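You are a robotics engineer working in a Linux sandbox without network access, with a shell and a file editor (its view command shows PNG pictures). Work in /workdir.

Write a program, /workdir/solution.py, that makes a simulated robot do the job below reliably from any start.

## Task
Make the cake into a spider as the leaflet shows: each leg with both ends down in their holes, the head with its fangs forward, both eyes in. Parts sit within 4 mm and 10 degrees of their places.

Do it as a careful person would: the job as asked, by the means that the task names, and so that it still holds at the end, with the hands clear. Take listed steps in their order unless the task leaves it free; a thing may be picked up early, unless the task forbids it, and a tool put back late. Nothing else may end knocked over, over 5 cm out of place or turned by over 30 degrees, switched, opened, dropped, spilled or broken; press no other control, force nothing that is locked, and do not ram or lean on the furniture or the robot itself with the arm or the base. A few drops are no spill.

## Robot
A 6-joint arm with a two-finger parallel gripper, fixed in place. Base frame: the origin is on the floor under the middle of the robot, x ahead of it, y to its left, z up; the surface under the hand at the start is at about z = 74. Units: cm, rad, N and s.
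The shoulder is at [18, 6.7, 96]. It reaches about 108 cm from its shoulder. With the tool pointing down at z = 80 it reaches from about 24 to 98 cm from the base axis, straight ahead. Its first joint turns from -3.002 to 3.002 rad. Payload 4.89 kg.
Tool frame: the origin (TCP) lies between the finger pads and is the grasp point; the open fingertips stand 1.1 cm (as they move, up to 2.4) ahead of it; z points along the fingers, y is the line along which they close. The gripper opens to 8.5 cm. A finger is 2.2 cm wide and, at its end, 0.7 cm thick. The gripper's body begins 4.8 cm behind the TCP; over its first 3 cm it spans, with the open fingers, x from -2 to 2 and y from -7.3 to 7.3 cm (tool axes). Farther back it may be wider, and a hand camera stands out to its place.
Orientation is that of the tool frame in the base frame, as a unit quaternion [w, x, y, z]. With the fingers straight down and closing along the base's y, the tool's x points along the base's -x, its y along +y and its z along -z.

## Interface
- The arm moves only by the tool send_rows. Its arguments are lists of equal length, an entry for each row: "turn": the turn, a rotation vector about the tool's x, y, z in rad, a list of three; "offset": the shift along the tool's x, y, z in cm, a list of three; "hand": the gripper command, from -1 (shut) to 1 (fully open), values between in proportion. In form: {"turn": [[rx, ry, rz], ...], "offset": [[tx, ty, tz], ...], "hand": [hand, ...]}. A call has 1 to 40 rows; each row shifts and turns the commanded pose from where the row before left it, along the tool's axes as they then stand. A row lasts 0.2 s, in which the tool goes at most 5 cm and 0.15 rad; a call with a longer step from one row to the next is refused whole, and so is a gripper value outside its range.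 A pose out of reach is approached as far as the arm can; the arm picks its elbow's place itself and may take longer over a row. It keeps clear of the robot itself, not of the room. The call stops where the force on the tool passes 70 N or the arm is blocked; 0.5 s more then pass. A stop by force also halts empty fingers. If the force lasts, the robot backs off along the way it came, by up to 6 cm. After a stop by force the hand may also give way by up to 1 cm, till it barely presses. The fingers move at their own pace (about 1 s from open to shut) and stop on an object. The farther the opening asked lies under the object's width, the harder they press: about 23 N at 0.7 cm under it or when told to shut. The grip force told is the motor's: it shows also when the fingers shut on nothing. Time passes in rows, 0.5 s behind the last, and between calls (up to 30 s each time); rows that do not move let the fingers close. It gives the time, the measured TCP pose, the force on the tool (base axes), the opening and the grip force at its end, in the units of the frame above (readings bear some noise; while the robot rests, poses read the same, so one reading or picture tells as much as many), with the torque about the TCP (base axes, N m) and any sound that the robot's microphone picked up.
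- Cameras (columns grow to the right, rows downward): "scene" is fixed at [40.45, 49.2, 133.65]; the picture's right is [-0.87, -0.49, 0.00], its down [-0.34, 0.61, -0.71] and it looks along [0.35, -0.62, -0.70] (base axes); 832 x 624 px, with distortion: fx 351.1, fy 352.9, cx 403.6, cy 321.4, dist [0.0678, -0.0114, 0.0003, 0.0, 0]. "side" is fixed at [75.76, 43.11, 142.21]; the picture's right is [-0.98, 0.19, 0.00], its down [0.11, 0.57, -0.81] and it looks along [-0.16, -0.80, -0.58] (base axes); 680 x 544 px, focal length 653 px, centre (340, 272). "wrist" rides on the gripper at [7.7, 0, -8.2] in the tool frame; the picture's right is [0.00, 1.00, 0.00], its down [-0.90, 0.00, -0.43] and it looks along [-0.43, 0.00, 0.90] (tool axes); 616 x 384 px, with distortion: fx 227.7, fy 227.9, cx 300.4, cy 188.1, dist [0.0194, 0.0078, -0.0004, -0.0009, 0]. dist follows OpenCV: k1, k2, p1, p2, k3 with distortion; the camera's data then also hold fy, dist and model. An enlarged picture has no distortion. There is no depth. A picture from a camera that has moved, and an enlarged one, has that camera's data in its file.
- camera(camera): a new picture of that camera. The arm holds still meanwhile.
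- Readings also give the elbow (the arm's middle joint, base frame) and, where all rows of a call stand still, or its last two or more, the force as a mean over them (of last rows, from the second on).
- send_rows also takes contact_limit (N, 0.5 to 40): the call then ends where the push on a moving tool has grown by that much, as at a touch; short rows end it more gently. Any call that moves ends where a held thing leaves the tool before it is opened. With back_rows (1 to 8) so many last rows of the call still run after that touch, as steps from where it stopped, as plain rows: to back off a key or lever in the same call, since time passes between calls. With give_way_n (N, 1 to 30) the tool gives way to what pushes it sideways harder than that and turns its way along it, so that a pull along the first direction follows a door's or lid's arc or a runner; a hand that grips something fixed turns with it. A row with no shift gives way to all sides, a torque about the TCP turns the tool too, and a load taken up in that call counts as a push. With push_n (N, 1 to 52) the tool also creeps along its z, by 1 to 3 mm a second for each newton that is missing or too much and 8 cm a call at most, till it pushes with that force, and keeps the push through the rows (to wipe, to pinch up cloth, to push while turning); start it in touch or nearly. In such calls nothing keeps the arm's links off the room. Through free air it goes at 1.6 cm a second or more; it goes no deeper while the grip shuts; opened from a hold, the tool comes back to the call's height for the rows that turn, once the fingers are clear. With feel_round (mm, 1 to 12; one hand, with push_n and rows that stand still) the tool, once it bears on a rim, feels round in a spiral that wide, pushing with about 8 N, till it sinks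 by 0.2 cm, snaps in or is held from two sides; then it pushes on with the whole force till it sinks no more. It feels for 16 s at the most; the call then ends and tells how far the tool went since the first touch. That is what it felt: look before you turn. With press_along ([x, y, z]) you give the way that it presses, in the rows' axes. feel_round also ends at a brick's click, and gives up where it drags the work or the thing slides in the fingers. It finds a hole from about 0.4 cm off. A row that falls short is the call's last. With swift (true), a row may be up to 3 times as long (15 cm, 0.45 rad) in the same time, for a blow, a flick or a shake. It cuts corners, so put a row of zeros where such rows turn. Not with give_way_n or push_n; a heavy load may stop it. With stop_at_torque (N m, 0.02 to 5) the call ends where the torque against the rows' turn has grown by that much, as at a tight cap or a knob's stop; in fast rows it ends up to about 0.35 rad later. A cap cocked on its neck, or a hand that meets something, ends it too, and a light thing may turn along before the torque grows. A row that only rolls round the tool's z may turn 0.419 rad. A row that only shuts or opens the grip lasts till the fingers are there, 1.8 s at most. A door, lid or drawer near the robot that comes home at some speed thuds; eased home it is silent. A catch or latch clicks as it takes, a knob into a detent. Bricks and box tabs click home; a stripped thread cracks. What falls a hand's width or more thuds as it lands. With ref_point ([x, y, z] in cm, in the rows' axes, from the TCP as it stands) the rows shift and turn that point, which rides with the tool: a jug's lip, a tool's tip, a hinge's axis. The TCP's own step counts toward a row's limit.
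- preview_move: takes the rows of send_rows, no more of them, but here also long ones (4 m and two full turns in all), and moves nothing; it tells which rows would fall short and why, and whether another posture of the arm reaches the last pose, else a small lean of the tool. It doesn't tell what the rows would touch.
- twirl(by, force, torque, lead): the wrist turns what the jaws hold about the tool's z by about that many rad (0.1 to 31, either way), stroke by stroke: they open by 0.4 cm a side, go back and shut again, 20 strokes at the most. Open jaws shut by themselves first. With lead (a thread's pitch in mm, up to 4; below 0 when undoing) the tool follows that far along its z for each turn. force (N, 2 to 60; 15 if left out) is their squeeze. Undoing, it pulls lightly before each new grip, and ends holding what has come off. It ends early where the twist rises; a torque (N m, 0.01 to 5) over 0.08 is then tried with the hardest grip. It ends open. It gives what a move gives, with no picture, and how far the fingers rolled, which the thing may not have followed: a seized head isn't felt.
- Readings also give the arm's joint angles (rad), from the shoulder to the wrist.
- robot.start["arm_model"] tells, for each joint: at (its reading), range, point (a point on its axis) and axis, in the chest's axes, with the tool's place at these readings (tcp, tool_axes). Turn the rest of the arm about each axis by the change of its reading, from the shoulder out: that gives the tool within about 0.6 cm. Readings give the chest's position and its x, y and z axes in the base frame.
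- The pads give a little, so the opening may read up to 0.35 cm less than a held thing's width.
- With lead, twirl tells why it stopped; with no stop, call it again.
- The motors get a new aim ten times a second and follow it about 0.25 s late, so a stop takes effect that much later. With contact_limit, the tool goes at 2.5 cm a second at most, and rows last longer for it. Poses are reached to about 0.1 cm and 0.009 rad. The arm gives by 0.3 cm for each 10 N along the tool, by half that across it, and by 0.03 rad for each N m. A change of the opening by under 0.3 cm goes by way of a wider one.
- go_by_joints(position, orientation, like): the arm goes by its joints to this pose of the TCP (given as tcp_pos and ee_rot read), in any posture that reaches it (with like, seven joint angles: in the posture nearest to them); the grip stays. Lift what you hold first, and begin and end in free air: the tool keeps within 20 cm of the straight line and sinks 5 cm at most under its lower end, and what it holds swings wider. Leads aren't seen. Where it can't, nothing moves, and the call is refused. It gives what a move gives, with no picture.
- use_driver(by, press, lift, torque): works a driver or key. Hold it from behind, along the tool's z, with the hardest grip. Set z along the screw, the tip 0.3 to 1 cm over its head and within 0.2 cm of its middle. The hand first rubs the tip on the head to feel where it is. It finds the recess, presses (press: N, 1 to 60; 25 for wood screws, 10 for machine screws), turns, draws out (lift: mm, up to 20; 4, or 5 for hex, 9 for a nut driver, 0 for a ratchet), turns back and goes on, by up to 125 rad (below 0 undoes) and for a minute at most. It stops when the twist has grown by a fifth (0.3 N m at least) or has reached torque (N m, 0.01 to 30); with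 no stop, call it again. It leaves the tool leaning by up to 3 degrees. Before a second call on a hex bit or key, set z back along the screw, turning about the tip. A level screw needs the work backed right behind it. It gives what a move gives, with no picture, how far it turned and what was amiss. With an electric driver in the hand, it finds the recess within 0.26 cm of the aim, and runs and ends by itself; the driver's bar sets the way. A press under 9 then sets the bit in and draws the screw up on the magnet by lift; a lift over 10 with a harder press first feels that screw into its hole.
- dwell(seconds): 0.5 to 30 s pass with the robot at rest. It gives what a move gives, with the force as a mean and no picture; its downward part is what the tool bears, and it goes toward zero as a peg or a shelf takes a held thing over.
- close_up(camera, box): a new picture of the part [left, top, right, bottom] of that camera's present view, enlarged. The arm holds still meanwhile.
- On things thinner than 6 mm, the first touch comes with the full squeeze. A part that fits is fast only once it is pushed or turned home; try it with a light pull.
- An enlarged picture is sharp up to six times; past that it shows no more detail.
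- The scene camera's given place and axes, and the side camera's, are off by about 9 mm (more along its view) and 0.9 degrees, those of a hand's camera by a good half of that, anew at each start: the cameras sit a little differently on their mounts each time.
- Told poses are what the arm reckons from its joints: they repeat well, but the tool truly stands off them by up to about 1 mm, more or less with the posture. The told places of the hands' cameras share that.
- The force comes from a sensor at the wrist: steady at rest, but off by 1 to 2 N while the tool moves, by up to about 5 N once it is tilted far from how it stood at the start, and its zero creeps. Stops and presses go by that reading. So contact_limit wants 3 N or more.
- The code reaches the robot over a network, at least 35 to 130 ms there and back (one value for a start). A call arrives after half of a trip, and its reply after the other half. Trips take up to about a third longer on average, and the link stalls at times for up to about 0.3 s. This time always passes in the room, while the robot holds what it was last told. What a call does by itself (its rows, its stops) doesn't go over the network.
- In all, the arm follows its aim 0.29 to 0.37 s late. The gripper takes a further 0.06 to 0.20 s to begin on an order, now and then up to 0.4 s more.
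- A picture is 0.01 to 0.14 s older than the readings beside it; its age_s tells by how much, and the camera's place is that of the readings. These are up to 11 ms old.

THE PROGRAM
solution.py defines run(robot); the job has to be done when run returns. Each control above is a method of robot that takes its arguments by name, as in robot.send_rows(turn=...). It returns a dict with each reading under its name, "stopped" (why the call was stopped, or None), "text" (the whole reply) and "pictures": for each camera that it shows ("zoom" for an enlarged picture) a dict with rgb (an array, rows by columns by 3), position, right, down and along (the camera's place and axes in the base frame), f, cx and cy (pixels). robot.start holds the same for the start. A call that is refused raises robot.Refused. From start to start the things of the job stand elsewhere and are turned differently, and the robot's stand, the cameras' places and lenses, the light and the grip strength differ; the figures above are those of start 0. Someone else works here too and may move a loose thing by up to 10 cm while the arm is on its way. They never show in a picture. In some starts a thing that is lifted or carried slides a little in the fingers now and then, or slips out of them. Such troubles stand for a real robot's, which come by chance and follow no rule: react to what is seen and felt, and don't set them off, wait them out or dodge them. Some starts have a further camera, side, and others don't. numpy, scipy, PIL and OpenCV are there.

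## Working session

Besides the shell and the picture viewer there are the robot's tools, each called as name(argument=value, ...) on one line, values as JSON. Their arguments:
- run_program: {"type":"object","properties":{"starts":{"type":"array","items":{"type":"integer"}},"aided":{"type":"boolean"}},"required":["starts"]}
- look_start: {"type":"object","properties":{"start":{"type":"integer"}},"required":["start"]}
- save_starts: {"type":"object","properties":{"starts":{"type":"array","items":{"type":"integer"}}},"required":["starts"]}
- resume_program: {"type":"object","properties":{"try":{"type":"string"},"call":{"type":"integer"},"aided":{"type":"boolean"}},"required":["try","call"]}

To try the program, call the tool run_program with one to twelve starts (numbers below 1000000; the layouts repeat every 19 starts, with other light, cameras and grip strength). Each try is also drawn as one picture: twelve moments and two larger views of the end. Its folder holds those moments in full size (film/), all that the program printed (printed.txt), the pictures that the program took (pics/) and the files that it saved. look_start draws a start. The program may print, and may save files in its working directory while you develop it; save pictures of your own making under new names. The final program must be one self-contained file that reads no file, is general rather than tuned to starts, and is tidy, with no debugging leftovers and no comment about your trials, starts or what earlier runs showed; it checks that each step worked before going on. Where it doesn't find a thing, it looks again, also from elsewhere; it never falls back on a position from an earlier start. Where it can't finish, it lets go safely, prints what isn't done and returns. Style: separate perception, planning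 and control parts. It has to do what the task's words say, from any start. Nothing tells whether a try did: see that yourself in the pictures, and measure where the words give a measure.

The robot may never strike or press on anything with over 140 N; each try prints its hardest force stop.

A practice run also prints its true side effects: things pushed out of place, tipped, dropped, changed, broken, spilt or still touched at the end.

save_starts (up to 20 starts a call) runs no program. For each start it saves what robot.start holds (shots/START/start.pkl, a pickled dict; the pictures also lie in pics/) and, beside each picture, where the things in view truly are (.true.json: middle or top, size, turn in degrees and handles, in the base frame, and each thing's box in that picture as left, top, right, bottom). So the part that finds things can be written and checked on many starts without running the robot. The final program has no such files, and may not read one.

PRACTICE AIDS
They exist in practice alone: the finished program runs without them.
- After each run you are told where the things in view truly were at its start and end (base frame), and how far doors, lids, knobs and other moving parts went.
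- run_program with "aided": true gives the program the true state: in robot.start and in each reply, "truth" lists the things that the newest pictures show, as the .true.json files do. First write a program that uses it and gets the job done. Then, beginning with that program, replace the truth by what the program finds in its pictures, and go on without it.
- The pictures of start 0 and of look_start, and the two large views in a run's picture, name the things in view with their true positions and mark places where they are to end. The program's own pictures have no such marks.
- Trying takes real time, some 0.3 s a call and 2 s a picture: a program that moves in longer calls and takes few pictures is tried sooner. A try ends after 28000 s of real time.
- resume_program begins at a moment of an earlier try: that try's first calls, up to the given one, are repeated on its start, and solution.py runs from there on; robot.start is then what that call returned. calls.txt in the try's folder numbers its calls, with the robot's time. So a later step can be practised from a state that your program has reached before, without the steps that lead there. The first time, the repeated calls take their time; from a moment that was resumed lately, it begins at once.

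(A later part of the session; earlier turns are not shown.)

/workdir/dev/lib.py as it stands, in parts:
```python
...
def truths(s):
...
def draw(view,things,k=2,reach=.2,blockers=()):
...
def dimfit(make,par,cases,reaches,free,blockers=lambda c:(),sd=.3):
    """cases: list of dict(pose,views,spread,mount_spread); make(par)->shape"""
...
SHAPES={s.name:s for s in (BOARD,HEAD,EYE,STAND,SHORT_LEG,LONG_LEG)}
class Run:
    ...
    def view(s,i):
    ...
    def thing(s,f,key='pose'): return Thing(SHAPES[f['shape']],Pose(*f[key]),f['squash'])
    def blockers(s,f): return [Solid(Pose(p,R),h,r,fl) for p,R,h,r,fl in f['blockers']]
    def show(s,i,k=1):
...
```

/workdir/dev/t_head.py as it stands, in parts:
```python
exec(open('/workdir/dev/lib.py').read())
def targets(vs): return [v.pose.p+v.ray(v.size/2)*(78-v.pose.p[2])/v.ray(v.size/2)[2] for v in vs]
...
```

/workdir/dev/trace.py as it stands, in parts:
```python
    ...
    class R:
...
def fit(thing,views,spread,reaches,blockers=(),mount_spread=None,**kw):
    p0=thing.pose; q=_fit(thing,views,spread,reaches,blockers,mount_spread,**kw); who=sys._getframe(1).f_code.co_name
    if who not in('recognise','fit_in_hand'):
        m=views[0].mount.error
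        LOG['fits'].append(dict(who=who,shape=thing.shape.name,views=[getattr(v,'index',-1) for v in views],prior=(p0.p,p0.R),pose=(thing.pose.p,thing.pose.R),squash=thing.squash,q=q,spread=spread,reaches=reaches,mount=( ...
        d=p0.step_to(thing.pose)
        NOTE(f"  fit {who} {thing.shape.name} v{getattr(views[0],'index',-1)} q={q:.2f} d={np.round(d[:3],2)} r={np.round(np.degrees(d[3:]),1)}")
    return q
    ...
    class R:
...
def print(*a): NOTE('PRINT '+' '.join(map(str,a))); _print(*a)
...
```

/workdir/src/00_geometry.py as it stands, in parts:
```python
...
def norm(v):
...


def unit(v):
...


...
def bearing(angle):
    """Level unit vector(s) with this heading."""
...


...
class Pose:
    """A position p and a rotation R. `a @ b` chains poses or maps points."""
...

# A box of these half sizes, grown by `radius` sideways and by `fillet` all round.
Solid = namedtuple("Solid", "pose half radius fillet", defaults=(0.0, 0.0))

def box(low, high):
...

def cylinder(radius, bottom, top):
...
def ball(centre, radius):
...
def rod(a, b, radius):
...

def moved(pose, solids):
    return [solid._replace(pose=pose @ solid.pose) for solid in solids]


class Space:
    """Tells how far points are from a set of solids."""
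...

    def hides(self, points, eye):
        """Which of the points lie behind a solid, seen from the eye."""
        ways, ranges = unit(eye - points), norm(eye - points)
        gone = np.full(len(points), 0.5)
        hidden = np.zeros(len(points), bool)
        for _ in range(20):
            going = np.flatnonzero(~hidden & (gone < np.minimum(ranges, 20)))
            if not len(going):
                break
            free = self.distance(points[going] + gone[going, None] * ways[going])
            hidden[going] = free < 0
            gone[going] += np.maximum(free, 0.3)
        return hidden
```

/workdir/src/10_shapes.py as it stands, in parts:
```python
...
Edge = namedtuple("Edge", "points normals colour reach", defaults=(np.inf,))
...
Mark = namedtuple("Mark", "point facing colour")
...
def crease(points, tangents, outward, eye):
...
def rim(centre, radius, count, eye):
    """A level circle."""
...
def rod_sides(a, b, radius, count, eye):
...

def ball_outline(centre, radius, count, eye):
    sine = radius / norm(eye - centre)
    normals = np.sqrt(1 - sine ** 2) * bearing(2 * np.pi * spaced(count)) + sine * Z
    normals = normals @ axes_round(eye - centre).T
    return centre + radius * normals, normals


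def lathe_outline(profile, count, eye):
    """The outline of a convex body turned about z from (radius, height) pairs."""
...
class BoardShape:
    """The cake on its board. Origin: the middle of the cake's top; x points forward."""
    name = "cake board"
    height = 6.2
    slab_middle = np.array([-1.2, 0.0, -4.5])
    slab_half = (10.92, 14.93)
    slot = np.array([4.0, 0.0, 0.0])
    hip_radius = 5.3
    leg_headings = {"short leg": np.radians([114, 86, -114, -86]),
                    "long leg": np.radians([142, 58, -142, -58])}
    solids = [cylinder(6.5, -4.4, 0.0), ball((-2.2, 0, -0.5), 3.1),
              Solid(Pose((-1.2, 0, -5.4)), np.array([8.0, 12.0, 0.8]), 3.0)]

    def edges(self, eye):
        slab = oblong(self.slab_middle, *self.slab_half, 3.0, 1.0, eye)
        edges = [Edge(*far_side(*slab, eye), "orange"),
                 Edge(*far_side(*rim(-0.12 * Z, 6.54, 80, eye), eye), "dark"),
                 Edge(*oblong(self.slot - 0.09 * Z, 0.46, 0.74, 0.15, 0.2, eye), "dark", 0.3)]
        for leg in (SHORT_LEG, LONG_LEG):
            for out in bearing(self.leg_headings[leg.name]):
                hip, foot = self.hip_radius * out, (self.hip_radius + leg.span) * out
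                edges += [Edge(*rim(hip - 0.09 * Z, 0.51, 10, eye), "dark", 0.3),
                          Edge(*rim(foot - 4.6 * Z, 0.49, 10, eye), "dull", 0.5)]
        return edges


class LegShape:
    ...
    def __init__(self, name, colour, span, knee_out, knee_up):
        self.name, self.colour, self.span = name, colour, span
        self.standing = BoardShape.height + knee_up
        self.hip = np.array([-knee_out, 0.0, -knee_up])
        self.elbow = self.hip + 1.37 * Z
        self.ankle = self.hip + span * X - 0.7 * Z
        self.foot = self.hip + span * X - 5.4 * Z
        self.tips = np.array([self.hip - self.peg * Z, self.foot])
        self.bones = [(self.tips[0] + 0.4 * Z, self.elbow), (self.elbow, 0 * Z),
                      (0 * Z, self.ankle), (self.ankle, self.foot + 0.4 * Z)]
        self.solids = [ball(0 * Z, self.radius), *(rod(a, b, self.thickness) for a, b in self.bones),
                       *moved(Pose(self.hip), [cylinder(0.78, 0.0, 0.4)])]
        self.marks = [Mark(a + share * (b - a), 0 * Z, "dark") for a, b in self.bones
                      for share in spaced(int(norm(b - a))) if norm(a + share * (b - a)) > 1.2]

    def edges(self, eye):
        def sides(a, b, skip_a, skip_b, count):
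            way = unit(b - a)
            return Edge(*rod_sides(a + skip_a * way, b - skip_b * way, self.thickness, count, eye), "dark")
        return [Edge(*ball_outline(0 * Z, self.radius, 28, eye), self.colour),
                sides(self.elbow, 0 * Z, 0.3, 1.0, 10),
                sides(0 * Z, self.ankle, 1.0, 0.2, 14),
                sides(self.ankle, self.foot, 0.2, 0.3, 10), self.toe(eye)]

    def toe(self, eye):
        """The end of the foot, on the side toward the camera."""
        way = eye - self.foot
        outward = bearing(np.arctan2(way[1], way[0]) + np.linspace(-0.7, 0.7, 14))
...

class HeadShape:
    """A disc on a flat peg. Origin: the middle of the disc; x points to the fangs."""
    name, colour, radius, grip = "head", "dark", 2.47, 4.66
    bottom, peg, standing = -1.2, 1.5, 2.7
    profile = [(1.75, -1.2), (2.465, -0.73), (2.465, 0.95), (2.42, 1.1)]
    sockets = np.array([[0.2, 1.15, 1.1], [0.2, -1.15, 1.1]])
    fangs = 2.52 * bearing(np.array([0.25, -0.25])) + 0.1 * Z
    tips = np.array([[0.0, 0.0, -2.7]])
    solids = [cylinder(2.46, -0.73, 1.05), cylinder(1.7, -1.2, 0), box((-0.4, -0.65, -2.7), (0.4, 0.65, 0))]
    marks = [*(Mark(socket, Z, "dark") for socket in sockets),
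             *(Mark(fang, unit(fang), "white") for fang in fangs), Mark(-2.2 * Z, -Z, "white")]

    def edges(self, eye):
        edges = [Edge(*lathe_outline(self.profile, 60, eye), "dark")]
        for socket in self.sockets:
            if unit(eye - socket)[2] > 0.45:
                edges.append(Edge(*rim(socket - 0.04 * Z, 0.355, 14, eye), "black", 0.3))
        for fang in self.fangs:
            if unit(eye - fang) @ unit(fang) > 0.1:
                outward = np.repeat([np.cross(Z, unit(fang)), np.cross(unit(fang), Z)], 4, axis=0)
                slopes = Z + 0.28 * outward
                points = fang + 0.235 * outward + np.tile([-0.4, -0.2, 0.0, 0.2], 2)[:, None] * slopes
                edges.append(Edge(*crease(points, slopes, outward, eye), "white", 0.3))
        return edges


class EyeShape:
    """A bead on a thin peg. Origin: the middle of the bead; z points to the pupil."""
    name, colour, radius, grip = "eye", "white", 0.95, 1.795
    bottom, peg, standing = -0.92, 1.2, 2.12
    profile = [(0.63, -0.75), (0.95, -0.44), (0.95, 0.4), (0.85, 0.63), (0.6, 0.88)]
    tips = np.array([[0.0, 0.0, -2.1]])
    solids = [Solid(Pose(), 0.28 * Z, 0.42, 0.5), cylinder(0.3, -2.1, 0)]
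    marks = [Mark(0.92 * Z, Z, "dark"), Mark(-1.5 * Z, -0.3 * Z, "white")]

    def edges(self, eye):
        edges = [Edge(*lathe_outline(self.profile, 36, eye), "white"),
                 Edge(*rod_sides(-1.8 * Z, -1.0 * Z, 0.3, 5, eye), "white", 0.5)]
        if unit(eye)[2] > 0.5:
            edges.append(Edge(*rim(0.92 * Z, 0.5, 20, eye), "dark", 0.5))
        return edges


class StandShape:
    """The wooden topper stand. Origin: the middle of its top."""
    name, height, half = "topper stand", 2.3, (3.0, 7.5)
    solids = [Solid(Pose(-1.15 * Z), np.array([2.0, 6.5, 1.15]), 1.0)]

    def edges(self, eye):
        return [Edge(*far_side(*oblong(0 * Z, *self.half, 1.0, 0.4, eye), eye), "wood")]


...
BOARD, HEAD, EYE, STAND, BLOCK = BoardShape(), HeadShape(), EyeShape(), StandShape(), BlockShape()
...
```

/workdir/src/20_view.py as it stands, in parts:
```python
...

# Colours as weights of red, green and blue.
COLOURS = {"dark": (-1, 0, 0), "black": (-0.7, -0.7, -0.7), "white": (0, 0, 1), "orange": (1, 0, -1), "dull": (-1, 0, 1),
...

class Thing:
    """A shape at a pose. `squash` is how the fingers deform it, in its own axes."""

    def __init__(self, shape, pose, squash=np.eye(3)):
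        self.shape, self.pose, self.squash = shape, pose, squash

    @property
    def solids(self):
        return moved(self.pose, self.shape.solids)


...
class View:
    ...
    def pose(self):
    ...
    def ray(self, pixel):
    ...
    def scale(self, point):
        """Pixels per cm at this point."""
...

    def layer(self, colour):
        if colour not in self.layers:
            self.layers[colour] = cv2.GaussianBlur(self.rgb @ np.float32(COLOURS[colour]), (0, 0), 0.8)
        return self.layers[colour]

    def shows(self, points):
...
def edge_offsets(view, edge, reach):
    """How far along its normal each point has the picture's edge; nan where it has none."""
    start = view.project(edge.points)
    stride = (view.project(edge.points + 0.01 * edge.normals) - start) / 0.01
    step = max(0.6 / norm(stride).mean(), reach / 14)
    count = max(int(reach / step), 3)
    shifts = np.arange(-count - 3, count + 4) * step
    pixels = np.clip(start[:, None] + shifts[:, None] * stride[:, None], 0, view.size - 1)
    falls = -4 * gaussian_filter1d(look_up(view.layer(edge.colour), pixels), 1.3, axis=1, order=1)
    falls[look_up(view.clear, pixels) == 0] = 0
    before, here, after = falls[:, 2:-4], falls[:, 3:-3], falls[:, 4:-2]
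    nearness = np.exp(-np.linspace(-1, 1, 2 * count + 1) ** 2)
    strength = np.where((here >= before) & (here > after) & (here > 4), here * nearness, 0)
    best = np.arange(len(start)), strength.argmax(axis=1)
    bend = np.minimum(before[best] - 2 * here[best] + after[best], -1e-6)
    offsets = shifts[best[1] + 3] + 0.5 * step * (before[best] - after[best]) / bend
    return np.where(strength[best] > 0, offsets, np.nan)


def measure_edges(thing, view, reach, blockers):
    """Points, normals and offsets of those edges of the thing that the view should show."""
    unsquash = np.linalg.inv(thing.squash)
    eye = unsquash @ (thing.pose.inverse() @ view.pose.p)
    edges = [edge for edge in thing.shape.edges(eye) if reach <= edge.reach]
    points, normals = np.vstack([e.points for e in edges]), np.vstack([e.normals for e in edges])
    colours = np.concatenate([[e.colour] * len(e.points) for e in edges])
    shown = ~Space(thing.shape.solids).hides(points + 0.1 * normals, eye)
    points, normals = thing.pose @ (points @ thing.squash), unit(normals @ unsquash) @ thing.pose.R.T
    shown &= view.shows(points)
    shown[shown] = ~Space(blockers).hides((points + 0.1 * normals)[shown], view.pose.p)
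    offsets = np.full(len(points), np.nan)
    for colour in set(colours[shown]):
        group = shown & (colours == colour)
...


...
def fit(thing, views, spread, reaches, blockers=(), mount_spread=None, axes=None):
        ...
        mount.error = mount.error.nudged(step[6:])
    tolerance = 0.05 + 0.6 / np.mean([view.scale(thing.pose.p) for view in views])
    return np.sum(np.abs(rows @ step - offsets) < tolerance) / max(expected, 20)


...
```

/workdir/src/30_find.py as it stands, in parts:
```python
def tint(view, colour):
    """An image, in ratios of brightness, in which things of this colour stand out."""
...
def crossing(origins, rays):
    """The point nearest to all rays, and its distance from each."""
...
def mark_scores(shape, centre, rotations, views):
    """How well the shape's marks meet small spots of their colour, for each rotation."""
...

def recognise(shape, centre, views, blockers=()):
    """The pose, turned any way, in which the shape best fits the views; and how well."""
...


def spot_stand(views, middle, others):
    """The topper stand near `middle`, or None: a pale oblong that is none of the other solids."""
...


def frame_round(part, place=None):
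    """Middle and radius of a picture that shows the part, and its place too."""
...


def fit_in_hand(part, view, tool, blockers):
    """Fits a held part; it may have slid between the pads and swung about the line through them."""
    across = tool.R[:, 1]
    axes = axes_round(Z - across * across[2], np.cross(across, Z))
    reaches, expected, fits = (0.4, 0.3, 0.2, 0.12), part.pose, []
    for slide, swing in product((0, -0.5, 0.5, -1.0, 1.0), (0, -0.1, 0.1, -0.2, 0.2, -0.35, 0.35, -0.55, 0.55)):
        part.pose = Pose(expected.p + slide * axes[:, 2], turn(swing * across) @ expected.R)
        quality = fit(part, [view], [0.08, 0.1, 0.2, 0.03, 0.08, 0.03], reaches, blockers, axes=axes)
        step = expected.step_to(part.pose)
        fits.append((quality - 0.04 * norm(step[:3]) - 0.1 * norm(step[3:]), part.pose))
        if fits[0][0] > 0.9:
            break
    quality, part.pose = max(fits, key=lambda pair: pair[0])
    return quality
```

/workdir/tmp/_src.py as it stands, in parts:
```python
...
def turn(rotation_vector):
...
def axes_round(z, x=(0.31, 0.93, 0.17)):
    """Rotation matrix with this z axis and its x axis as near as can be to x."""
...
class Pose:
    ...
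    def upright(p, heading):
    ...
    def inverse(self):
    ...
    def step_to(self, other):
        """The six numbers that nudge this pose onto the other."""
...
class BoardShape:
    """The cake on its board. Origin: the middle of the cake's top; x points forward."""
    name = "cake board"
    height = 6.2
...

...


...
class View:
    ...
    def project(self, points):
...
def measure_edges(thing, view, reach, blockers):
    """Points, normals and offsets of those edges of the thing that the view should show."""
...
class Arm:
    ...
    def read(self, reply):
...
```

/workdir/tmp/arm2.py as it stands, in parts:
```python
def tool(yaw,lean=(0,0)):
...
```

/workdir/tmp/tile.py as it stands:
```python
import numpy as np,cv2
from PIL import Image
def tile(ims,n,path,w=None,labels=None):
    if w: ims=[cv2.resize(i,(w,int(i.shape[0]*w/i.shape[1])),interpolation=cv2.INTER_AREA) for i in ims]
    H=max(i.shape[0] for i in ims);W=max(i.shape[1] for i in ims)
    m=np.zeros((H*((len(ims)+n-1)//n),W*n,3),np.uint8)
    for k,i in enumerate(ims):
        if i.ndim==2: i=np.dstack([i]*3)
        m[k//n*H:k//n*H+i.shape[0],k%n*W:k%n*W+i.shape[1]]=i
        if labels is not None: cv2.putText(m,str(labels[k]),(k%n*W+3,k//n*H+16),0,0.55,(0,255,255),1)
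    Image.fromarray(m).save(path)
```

```bash
cd /workdir && cat >> dev/lib.py <<'E'
def targets(vs): return [v.pose.p+v.ray(v.size/2)*(78-v.pose.p[2])/v.ray(v.size/2)[2] for v in vs]
def groups(r,who,n):
    idx=[i for i,v in enumerate(r.log['views']) if v['who']==who]; return [idx[k:k+n] for k in range(0,len(idx)-n+1,n)]
def truth(r,idx,name): 
    out=[]
    for i in idx:
        for t in r.log['views'][i]['truth']:
            if name in t['name'] and t['centre'] not in out: out.append(t['centre'])
    return out
E
cat > dev/ed.py <<'E'
def sub(f,a,b,n=1):
    f='/workdir/'+f; s=open(f).read(); assert s.count(a)>=1,(f,a); open(f,'w').write(s.replace(a,b) if n==0 else s.replace(a,b,n))
def between(f,a,b,new):
    """replace from marker a up to (not including) marker b; b=None: to the end"""
    f='/workdir/'+f; s=open(f).read(); i=s.index(a); j=len(s) if b is None else s.index(b,i+1); open(f,'w').write(s[:i]+new+s[j:])
E
python - <<'E'
exec(open('dev/ed.py').read())
G='src/00_geometry.py'
sub(G,'''by `fillet` all round.
Solid = namedtuple("Solid", "pose half radius fillet", defaults=(0.0, 0.0))''','''by `fillet` all round.
Solid = namedtuple("Solid", "pose half radius fillet dark", defaults=(0.0, 0.0, False))''')
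sub(G,'''def moved(pose, solids):''','''def chocolate(*solids):
    return [solid._replace(dark=True) for solid in solids]


def moved(pose, solids):''')
sub(G,'''    def hides(self, points, eye):
        """Which of the points lie behind a solid, seen from the eye."""
        ways, ranges = unit(eye - points), norm(eye - points)
        gone = np.full(len(points), 0.5)''','''    def hides(self, points, eye, skip=0.1):
        """Which of the points lie behind a solid, seen from the eye; the first `skip` does not count."""
        ways, ranges = unit(eye - points), norm(eye - points)
        gone = np.full(len(points), skip)''')
S='src/10_shapes.py'
sub(S,'''def ball_outline(''','''def rod_end(centre, radius, count, eye):
    """The lower end of an upright rod, on the side toward the camera."""
    way = eye - centre
    outward = bearing(np.arctan2(way[1], way[0]) + np.linspace(-0.7, 0.7, count))
    return crease(centre + radius * outward, np.cross(Z, outward), outward - Z, eye)


def ball_outline(''')
sub(S,'''    solids = [cylinder(6.5, -4.4, 0.0), ball((-2.2, 0, -0.5), 3.1),''','''    solids = [*chocolate(cylinder(6.5, -4.4, 0.0), ball((-2.2, 0, -0.5), 3.1)),''')
sub(S,'''        self.solids = [ball(0 * Z, self.radius), *(rod(a, b, self.thickness) for a, b in self.bones),
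                       *moved(Pose(self.hip), [cylinder(0.78, 0.0, 0.4)])]''','''        collar = moved(Pose(self.hip), [cylinder(0.78, 0.0, 0.4)])
        self.solids = [ball(0 * Z, self.radius), *chocolate(*(rod(a, b, self.thickness) for a, b in self.bones), *collar)]''')
between(S,'''        def sides(a, b, skip_a''','class HeadShape','''        def sides(a, b, skip_a, skip_b, count):
            way = unit(b - a)
            return Edge(*rod_sides(a + skip_a * way, b - skip_b * way, self.thickness, count, eye), "chocolate")
        return [Edge(*ball_outline(0 * Z, self.radius, 28, eye), self.colour),
                sides(self.elbow, 0 * Z, 0.3, 1.0, 10),
                sides(0 * Z, self.ankle, 1.0, 0.2, 14),
                sides(self.ankle, self.foot, 0.2, 0.3, 10),
                Edge(*rod_end(self.foot + 0.15 * Z, 0.4, 22, eye), "toe")]


''')
sub(S,'''    solids = [cylinder(2.46, -0.73, 1.05), cylinder(1.7, -1.2, 0), box((-0.4, -0.65, -2.7), (0.4, 0.65, 0))]''',
'''    solids = [*chocolate(cylinder(2.46, -0.73, 1.05), cylinder(1.7, -1.2, 0)), box((-0.4, -0.65, -2.7), (0.4, 0.65, 0))]''')
sub(S,'''lathe_outline(self.profile, 60, eye), "dark")''','''lathe_outline(self.profile, 60, eye), "chocolate")''')
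between(S,'''    profile = [(0.63, -0.75)''','class StandShape','''    profile = [(0.63, -0.75), (0.95, -0.44), (0.95, 0.4), (0.85, 0.63), (0.58, 0.82)]
    pupil = (0.56, 0.82)
    end = (0.28, -2.05)
    tips = np.array([[0.0, 0.0, -2.1]])
    solids = [Solid(Pose(), 0.28 * Z, 0.42, 0.5), cylinder(0.3, -2.1, 0)]
    marks = [Mark(0.92 * Z, Z, "dark"), Mark(-1.5 * Z, -0.3 * Z, "white")]

    def edges(self, eye):
        points, normals = lathe_outline(self.profile, 36, eye)
        white = (points[:, 2] < 0.75) & (np.abs(points @ unit(np.cross(Z, eye))) > 0.3 * (points[:, 2] < 0))
        around, outward = rim(self.pupil[1] * Z, self.pupil[0], 24, eye)
        facing = unit(around + 0.1 * Z) @ unit(eye) > 0.45
        return [Edge(points[white], normals[white], "white"),
                Edge(*rod_sides(-1.85 * Z, -1.0 * Z, 0.3, 5, eye), "white", 0.5),
                Edge(*rod_end(self.end[1] * Z, self.end[0], 6, eye), "white", 0.5),
                Edge(around[facing], outward[facing], "black", 0.5)]


''')
V='src/20_view.py'
between(V,'# Colours as weights','class Thing','''# For each colour of an edge: the weights of red, green and blue, and the least contrast that counts.
COLOURS = {"dark": ((-1, 0, 0), 4), "chocolate": ((-1, 0, 0), 9), "toe": ((-0.7, -0.7, -0.7), 35),
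           "black": ((-0.7, -0.7, -0.7), 10), "white": ((0, 0, 1), 10), "orange": ((1, 0, -1), 4),
           "dull": ((-1, 0, 1), 4), "green": ((-0.5, 1, -0.5), 4), "purple": ((0.2, -1, 0.8), 4), "wood": ((0, 1, 0), 4)}


''')
sub(V,'np.float32(COLOURS[colour])','np.float32(COLOURS[colour][0])')
sub(V,'''    strength = np.where((here >= before) & (here > after) & (here > 4), here * nearness, 0)''','''    strength = np.where((here >= before) & (here > after) & (here > COLOURS[edge.colour][1]), here * nearness, 0)''')
between(V,'''    shown = ~Space(thing.shape.solids)''','''    offsets = np.full''','''    shown = ~Space(thing.shape.solids).hides(points + 0.1 * normals, eye, 0.5)
    points, normals = thing.pose @ (points @ thing.squash), unit(normals @ unsquash) @ thing.pose.R.T
    beside = points + 0.1 * normals
    shown &= view.shows(points)
    shown[shown] = ~Space(blockers).hides(beside[shown], view.pose.p)
    dim = shown & np.isin(colours, ("chocolate", "toe"))    # these are lost against other chocolate
    backdrop = Space(solid for solid in blockers if solid.dark)
    shown[dim] = ~backdrop.hides(beside[dim], 2 * beside[dim] - view.pose.p)
''')
sub(V,'''    tolerance = 0.05 + 0.6 / np.mean([view.scale(thing.pose.p) for view in views])
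    return np.sum(np.abs(rows @ step - offsets) < tolerance) / max(expected, 20)
''','''    tolerance = np.mean([view.tolerance(thing.pose.p) for view in views])
    return np.sum(np.abs(rows @ step - offsets) < tolerance) / max(expected, 20)
''')
sub(V,'''    def layer(self''','''    def tolerance(self, point):
        """How far off an edge at this point may be and still be the one looked for."""
        return 0.05 + 0.6 / self.scale(point)

    def layer(self''')
sub('dev/trace.py','b.half,b.radius,b.fillet)','b.half,b.radius,b.fillet,b.dark)',0)
sub('dev/lib.py','''return [Solid(Pose(p,R),h,r,fl) for p,R,h,r,fl in f['blockers']]''','''return [Solid(Pose(p,R),h,r,fl,*(d or [round(r,2) in(6.5,.78,2.46,1.7) or round(fl,3) in(3.1,.415)])) for p,R,h,r,fl,*d in f['blockers']]''')
E
cat > dev/d_eye.py <<'E'
exec(open('/workdir/dev/lib.py').read())
cases=[]
for n in ('020_start1','020_start5','009_start2'):
    r=Run(n)
    for f in r.fits:
        if f['who']=='confirm' and f['shape']=='eye' and f['q']>.7:
            i=f['views'][0]; idx=[i]+[k for k in range(i-3,i) if r.log['views'][k]['who']=='inspect']
            cases.append(dict(pose=Pose(*f['pose']),views=[r.view(k) for k in idx],spread=[.2,.2,.02,.005,.005,.001]))
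def make(p):
    s=EyeShape(); s.profile=[(p['r0'],p['z0']),(p['r1'],p['z1']),(p['r1'],p['z2']),(p['r3'],p['z3']),(.58,.82)]; s.pupil=(p['pr'],p['pz']); s.end=(p['er'],p['ez']); return s
par=dict(r0=.63,z0=-.75,r1=.95,z1=-.44,z2=.4,r3=.85,z3=.63,pr=.56,pz=.82,er=.28,ez=-2.05)
par=dimfit(make,par,cases,(.2,.15,.12,.1,.1),list(par),sd=.05)
ims=[draw(c['views'][0],[Thing(make(par),c['pose'])],1,.1) for c in cases[:4]]+[draw(cases[2]['views'][1],[Thing(make(par),cases[2]['pose'])],3,.1)[380:764,620:1236]]
r=Run('020_start5')
for i in (115,135,139):
    f=[f for f in r.fits if f['who']=='fit_in_hand' and f['views']==[i]][0]; t=Thing(make(par),Pose(*f['prior']),f['squash']); q=fit(t,[r.view(i)],[.1,.1,.1,.03,.03,.03],(.3,.2,.12),r.blockers(f)); print(i,q); ims.append(draw(r.view(i),[t],1,.12,r.blockers(f)))
tile(ims[2:],3,'tmp/a.png')
E
python dev/d_eye.py
```

```text
0.2 0.0205 0.776
0.15 0.0116 0.944
0.12 0.0111 0.958
0.1 0.0108 0.964
0.1 0.011 0.965
{'r0': (0.63, 0.05), 'z0': (-0.75, 0.05), 'r1': (0.949, 0.005), 'z1': (-0.448, 0.026), 'z2': (0.394, 0.022), 'r3': (0.85, 0.027), 'z3': (0.601, 0.042), 'pr': (0.503, 0.004), 'pz': (0.909, 0.015), 'er': (0.432, 0.018), 'ez': (-1.953, 0.047)}
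115 0.6538461538461539
135 0.7045454545454546
139 0.7142857142857143
```

View /workdir/tmp/a.png

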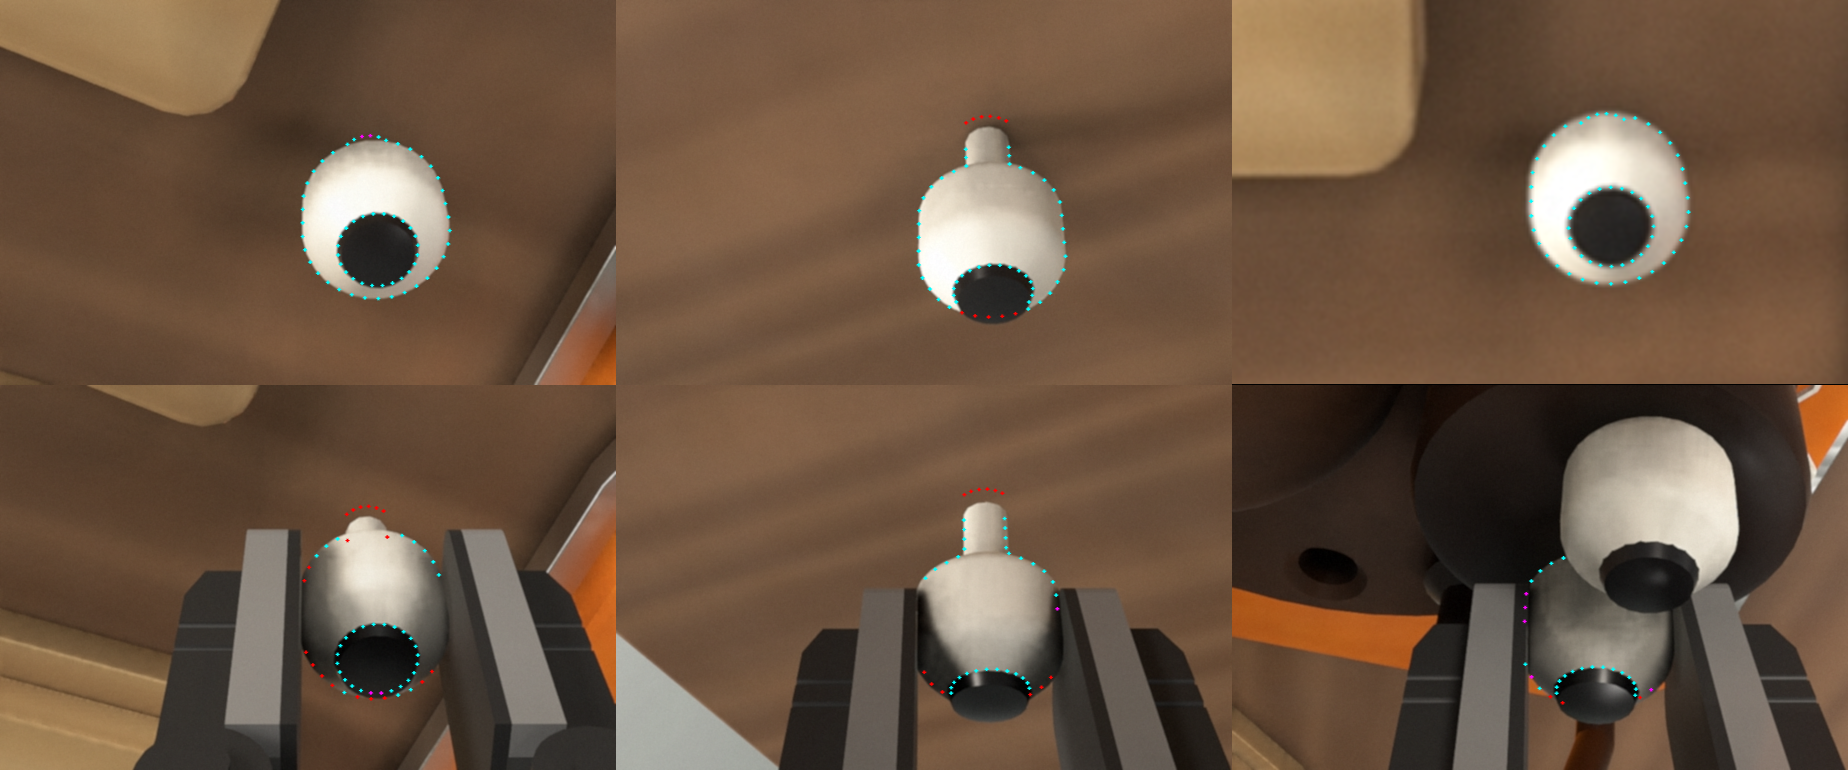

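```bash
cd /workdir && python - <<'E'
exec(open('dev/ed.py').read())
S='src/10_shapes.py'
sub(S,'''(0.85, 0.63), (0.58, 0.82)]
    pupil = (0.56, 0.82)
    end = (0.28, -2.05)
''','''(0.85, 0.61), (0.58, 0.84)]
''')
between(S,'''        white = (points[:, 2] < 0.75)''','class StandShape','''        aside = np.abs(points @ unit(np.cross(Z, eye)))
        free = (aside > np.where(points[:, 2] < 0, 0.3, 0.55)) | (unit(eye)[2] > 0.88)    # of peg and pupil
        pupil, outward = rim(0.9 * Z, 0.505, 24, eye)
        on_white = unit(pupil) @ unit(eye) > 0.45
        return [Edge(points[free], normals[free], "white"),
                Edge(*rod_sides(-1.85 * Z, -1.0 * Z, 0.3, 5, eye), "white", 0.5),
                Edge(*rod_end(-2.07 * Z, 0.26, 6, eye), "white", 0.5),
                Edge(pupil[on_white], outward[on_white], "black", 0.5)]


''')
F='src/30_find.py'
between(F,'def recognise(','def spot_stand','''def patch_middle(shape, centre, views):
    """The middle of the patch of the shape's colour that the views show round this point."""
    rays = []
    for view in views:
        image = cv2.GaussianBlur(tint(view, shape.colour), (0, 0), 1.5)
        pixels = np.dstack(np.indices(image.shape)[::-1])
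        out = norm(pixels - view.project(centre)) / (shape.radius * view.scale(centre))
        if not (out < 0.5).any():
            return centre
        cut = 0.6 * np.percentile(image[out < 0.8], 70) + 0.4 * np.median(image[(out > 1.3) & (out < 1.8)])
        patch = (out < 1.7) & (image > cut)
        hull = cv2.moments(cv2.convexHull(np.int32(pixels[patch]))) if patch.any() else {"m00": 0}
        if not hull["m00"]:
            return centre
        rays.append(view.ray(np.array([hull["m10"], hull["m01"]]) / hull["m00"]))
    return crossing(np.array([view.pose.p for view in views]), np.array(rays))[0]


def likely_turns(shape, centre, views):
    """The three rotations, unlike each other, in which the shape's marks best meet the views."""
    chance = np.random.default_rng(0)
    turns = Rotation.from_quat(chance.normal(size=(12000, 4)))
    for wobble in (0.08, 0.03, 0.0):
        order = np.argsort(-mark_scores(shape, centre, turns.as_matrix(), views))
        turns = turns[np.repeat(order[:300], 10 if wobble else 1)]
        turns = Rotation.from_rotvec(chance.normal(0, wobble, (len(turns), 3))) * turns
    turns, best = turns.as_matrix(), []
    while len(turns) and len(best) < 3:
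        best.append(turns[0])
        points = turns @ np.transpose([mark.point for mark in shape.marks])
        turns = turns[np.linalg.norm(points - points[0], axis=1).max(axis=1) > 0.8]
    return best


def recognise(shape, centre, views, blockers=()):
    """The pose, turned any way, in which the shape best fits the views; and how well."""
    fits = []
    for middle in [centre, patch_middle(shape, centre, views)] if shape is HEAD else [centre]:
        for rotation in likely_turns(shape, middle, views):
            thing = Thing(shape, Pose(middle, rotation))
            fits.append((thing, fit(thing, views, [0.5] * 3 + [0.3] * 3, (0.6, 0.4, 0.3, 0.2, 0.15), blockers)))
            if fits[-1][1] > 0.9:
                return fits[-1]
    return max(fits, key=lambda pair: pair[1])


''')
between(F,'def fit_in_hand',None,'''def fit_in_hand(part, view, tool, blockers):
    """Fits a held part, which may have slid between the pads and swung about the line through them.

    The part is only taken to have moved where the picture clearly says so.
    """
    across, expected = tool.R[:, 1], part.pose
    axes = axes_round(Z - across * across[2], np.cross(across, Z))
    ends = np.vstack([0 * Z, part.shape.tips])

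    def attempt(slide, swing):
        part.pose = Pose(expected.p + slide * axes[:, 2], turn(swing * across) @ expected.R)
        fit(part, [view], [0.06, 0.1, 0.15, 0.03, 0.06, 0.03], (0.4, 0.3, 0.2, 0.12), blockers, axes=axes)
        offsets = measure_edges(part, view, 0.12, blockers)[2]
        found = np.sum(np.abs(offsets) < view.tolerance(part.pose.p))
        travel = norm(part.pose @ ends - expected @ ends).max()
        return Match(part.pose, found / max(len(offsets), 20), found - 3 * travel, travel)

    best = near = attempt(0, 0)
    if near.quality < 0.85:
        slides, swings = (0, -0.4, 0.4, -0.8, 0.8, 1.3), (0, -0.1, 0.1, -0.2, 0.2, -0.35, 0.35, -0.55, 0.55)
        far = max((attempt(*guess) for guess in product(slides, swings)), key=lambda match: match.score)
        if far.score > 1.1 * near.score + 6:
            best = far
    part.pose = best.pose if best.quality > 0.8 or best.travel > 0.3 else expected
    return best.quality
''')
sub(F,'''def frame_round(''','''Match = namedtuple("Match", "pose quality score travel")


def frame_round(''')
E
cat > dev/t_hand.py <<'E'
exec(open('/workdir/dev/lib.py').read())
# replay in-hand fits, carrying the hold along as the program would
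for n in sys.argv[1:]:
    r=Run(n); line=''; held=None; last=-9
    for f in r.fits:
        if f['who']=='confirm': held=None
        if f['who']!='fit_in_hand': continue
        i=f['views'][0]; v=r.view(i)
        if held is None: held=v.tool.inverse()@Pose(*f['prior']); line+=f"\n{f['shape']} v{i}:"
        t=Thing(SHAPES[f['shape']],v.tool@held,f['squash']); p0=t.pose; t0=time.time(); q=fit_in_hand(t,v,v.tool,r.blockers(f)); d=p0.step_to(t.pose); held=v.tool.inverse()@t.pose
        line+=f" {q*100:.0f}"+(f"({d[0]:.1f},{d[1]:.1f},{d[2]:.1f} r{np.degrees(d[3]):.0f},{np.degrees(d[4]):.0f})" if norm(d[:3])>.12 or norm(d[3:])>.025 else '')
    print(n,line)
E
time python dev/t_hand.py 020_start9 020_start5
```

```text
020_start9 
short leg v14: 91 88 95 96 93
short leg v20: 96 92 94 95 91
short leg v26: 97 90 95 95 83(-0.0,0.0,0.1 r-0,-0)
short leg v32: 95 92 93 79 77
long leg v41: 88 92 81(-0.0,0.0,0.0 r-0,-2) 91(-0.0,-0.0,-0.0 r-0,1) 87(-0.0,0.0,0.2 r-0,-0) 96(-0.0,-0.0,0.0 r1,1) 89
long leg v49: 92 92 90 94 87(-0.0,0.0,0.2 r0,-0)
long leg v55: 95 97(-0.0,0.1,0.0 r-0,2) 100(-0.0,-0.0,-0.0 r0,2) 99 89
long leg v61: 95 87 83 89 85(-0.0,-0.0,0.2 r0,-0)
head v73: 93 93 88 89 90(-0.0,-0.0,0.6 r-1,1) 90 89(0.0,0.0,0.7 r2,-3) 89 86 92 92 89 79(-0.0,0.0,0.9 r1,-1) 79 77 77 80
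020_start5 
short leg v14: 86 79(-0.0,-0.1,0.0 r1,-8) 89(-0.0,0.0,0.0 r-1,8) 92 84(-0.0,-0.0,0.1 r-0,0)
short leg v20: 88 84(0.0,-0.1,0.1 r0,-6) 93(0.0,0.0,0.0 r0,7) 95 89(-0.0,-0.0,0.1 r0,-0)
long leg v73: 91(-0.0,0.0,-0.0 r1,-5) 89(-0.0,-0.1,0.1 r-0,6) 99 83(-0.0,0.0,0.0 r0,-2) 88(-0.0,-0.0,0.3 r0,0)
long leg v79: 77 90 97 97 94(-0.0,0.0,0.2 r0,0)
long leg v85: 88 82(-0.0,-0.0,0.0 r1,3) 100(0.1,0.0,0.1 r-1,9) 78 89
long leg v91: 87 86 94 99 83(-0.0,-0.0,0.2 r0,-0)
head v103: 89(0.1,0.0,-0.0 r-1,-0) 87 86 88 89
eye v115: 86 93 98 88 86(0.0,0.0,0.0 r1,1)
eye v135: 79 71 76 84(-0.0,-0.0,0.0 r2,2) 88 24 52(-0.0,-0.1,-0.2 r-11,-6) 65(-0.2,0.3,1.5 r-1,-0) 52(0.1,-0.0,-0.3 r2,1) 44 52
real	0m38.578s
user	0m37.130s
sys	0m0.147s
```

```bash
cd /workdir && cat > dev/v_hand.py <<'E'
exec(open('/workdir/dev/lib.py').read())
r=Run(sys.argv[1]); want=list(map(int,sys.argv[2:])); ims=[]; held=None
for f in r.fits:
    if f['who']=='confirm': held=None
    if f['who']!='fit_in_hand' or not any(0<=w-f['views'][0]<8 for w in want): continue
    i=f['views'][0]; v=r.view(i)
    if held is None: held=v.tool.inverse()@Pose(*f['prior'])
    t=Thing(SHAPES[f['shape']],v.tool@held,f['squash']); q=fit_in_hand(t,v,v.tool,r.blockers(f)); held=v.tool.inverse()@t.pose
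    if i in want: ims.append(draw(v,[t],1,.12,r.blockers(f))[:,158:458]); print(i,q,t.pose@np.array([.6,0,-4.3]),[x['centre'] for x in v.truth if 'leg' in x['name'] and x['centre'][2]>80.3])
tile(ims,6,'tmp/a.png',labels=want)
E
python dev/v_hand.py 020_start5 15 73 85 86 87 88
```

```text
15 0.7922077922077922 [ 49.461 -59.133  92.249] [[50.0, -57.7, 92.3]]
73 0.9120879120879121 [ 41.712 -67.411  82.973] [[42.9, -68.3, 82.6]]
85 0.8817204301075269 [ 75.692 -34.451  82.977] [[76.8, -34.6, 82.7]]
86 0.8194444444444444 [ 62.701 -51.263  93.266] [[61.3, -51.2, 93.0]]
87 1.0 [ 63.637 -51.419  85.706] [[62.7, -51.3, 85.0]]
88 0.7808219178082192 [ 62.97  -51.504  83.671] [[61.9, -51.4, 83.2]]
```

View /workdir/tmp/a.png

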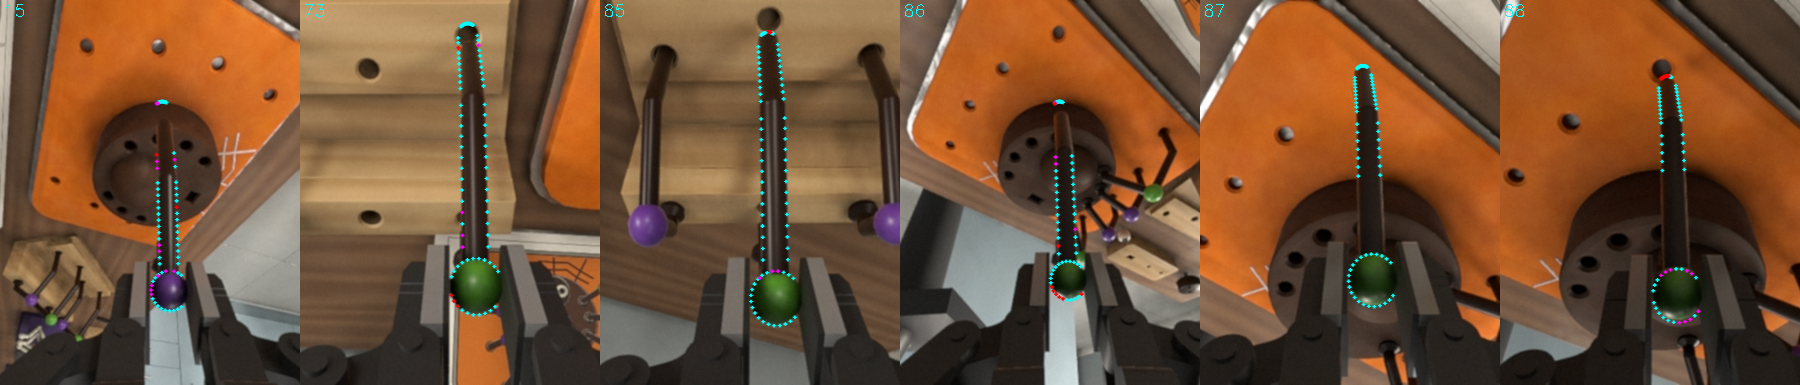

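```bash
cd /workdir && python - <<'E'
exec(open('dev/lib.py').read())
P=[];B=[]
for s in range(19):
    try: T=truths(s)
    except Exception as e: continue
    b=[t for t in T if t['name']=='cake board']
    if not b: continue
    st=Pose.upright(b[0]['centre'],np.radians(b[0]['yaw']-90))@Pose((1.2,0,0)); inv=st.inverse()
    f=lambda n:' '.join(str(np.round(inv@t['centre'])[:2].astype(int)).replace('[ ','[') for t in T if n in t['name'])
    print(s,np.round(st.p[:2]),b[0]['yaw'],'head',f('spider head'),'eyes',f('sugar eye'),'stand',f('topper'),'blocks',f('drying'),'leaf',f('leaflet'))
E
```

```text
0 [ 64. -32.] -135.0 head [4 20] eyes [-4 47] [14 40] stand [7 30] blocks [-7 29] leaf 
1 [ 60. -36.] -135.0 head [15 35] eyes [16 22] [-12  44] stand [9 29] blocks  leaf 
2 [ 60. -22.] -135.0 head [-13  45] eyes [-13  28] [14 33] stand  blocks [ 1 -30] leaf 
3 [ 60. -36.] -135.0 head [4 46] eyes [9 39] [3 21] stand  blocks [-8 -34] leaf 
4 [ 64. -32.] -135.0 head [13 23] eyes [0 46] [3 38] stand  blocks [ 4 -31] leaf 
6 [ 67. -36.] -135.0 head [-1 49] eyes [15 26] [10 18] stand  blocks [ 6 -31] leaf 
7 [ 50. -40.] -135.0 head [12 23] eyes [6 44] [11 40] stand [8 28] blocks [-6 34] leaf [-25   0]
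8 [ 64. -40.] -135.0 head [8 49] eyes [-2 43] [13 19] stand  blocks  leaf 
9 [ 60. -22.] -135.0 head [-18  33] eyes [14 23] [-14  41] stand [9 29] blocks [-3 34] leaf [-25   2]
10 [ 60. -29.] -135.0 head [15 30] eyes [6 19] [11 39] stand [9 29] blocks [-5 31] leaf 
12 [ 60. -36.] -135.0 head [0 46] eyes [-8 42] [16 30] stand [9 29] blocks [-7 29] leaf [-25   0]
15 [ 57. -47.] -135.0 head [10 28] eyes [-14  30] [15 13] stand  blocks  leaf [-25 -10]
16 [ 64. -25.] -135.0 head [6 45] eyes [-14  35] [16 14] stand [9 29] blocks [-4 30] leaf [-25  -5]
17 [ 60. -43.] -135.0 head [1 39] eyes [17 39] [14 20] stand  blocks  leaf 
18 [ 60. -29.] -135.0 head [13 20] eyes [6 39] [-6 43] stand [10 27] blocks [-5 28] leaf [-24   0]
```

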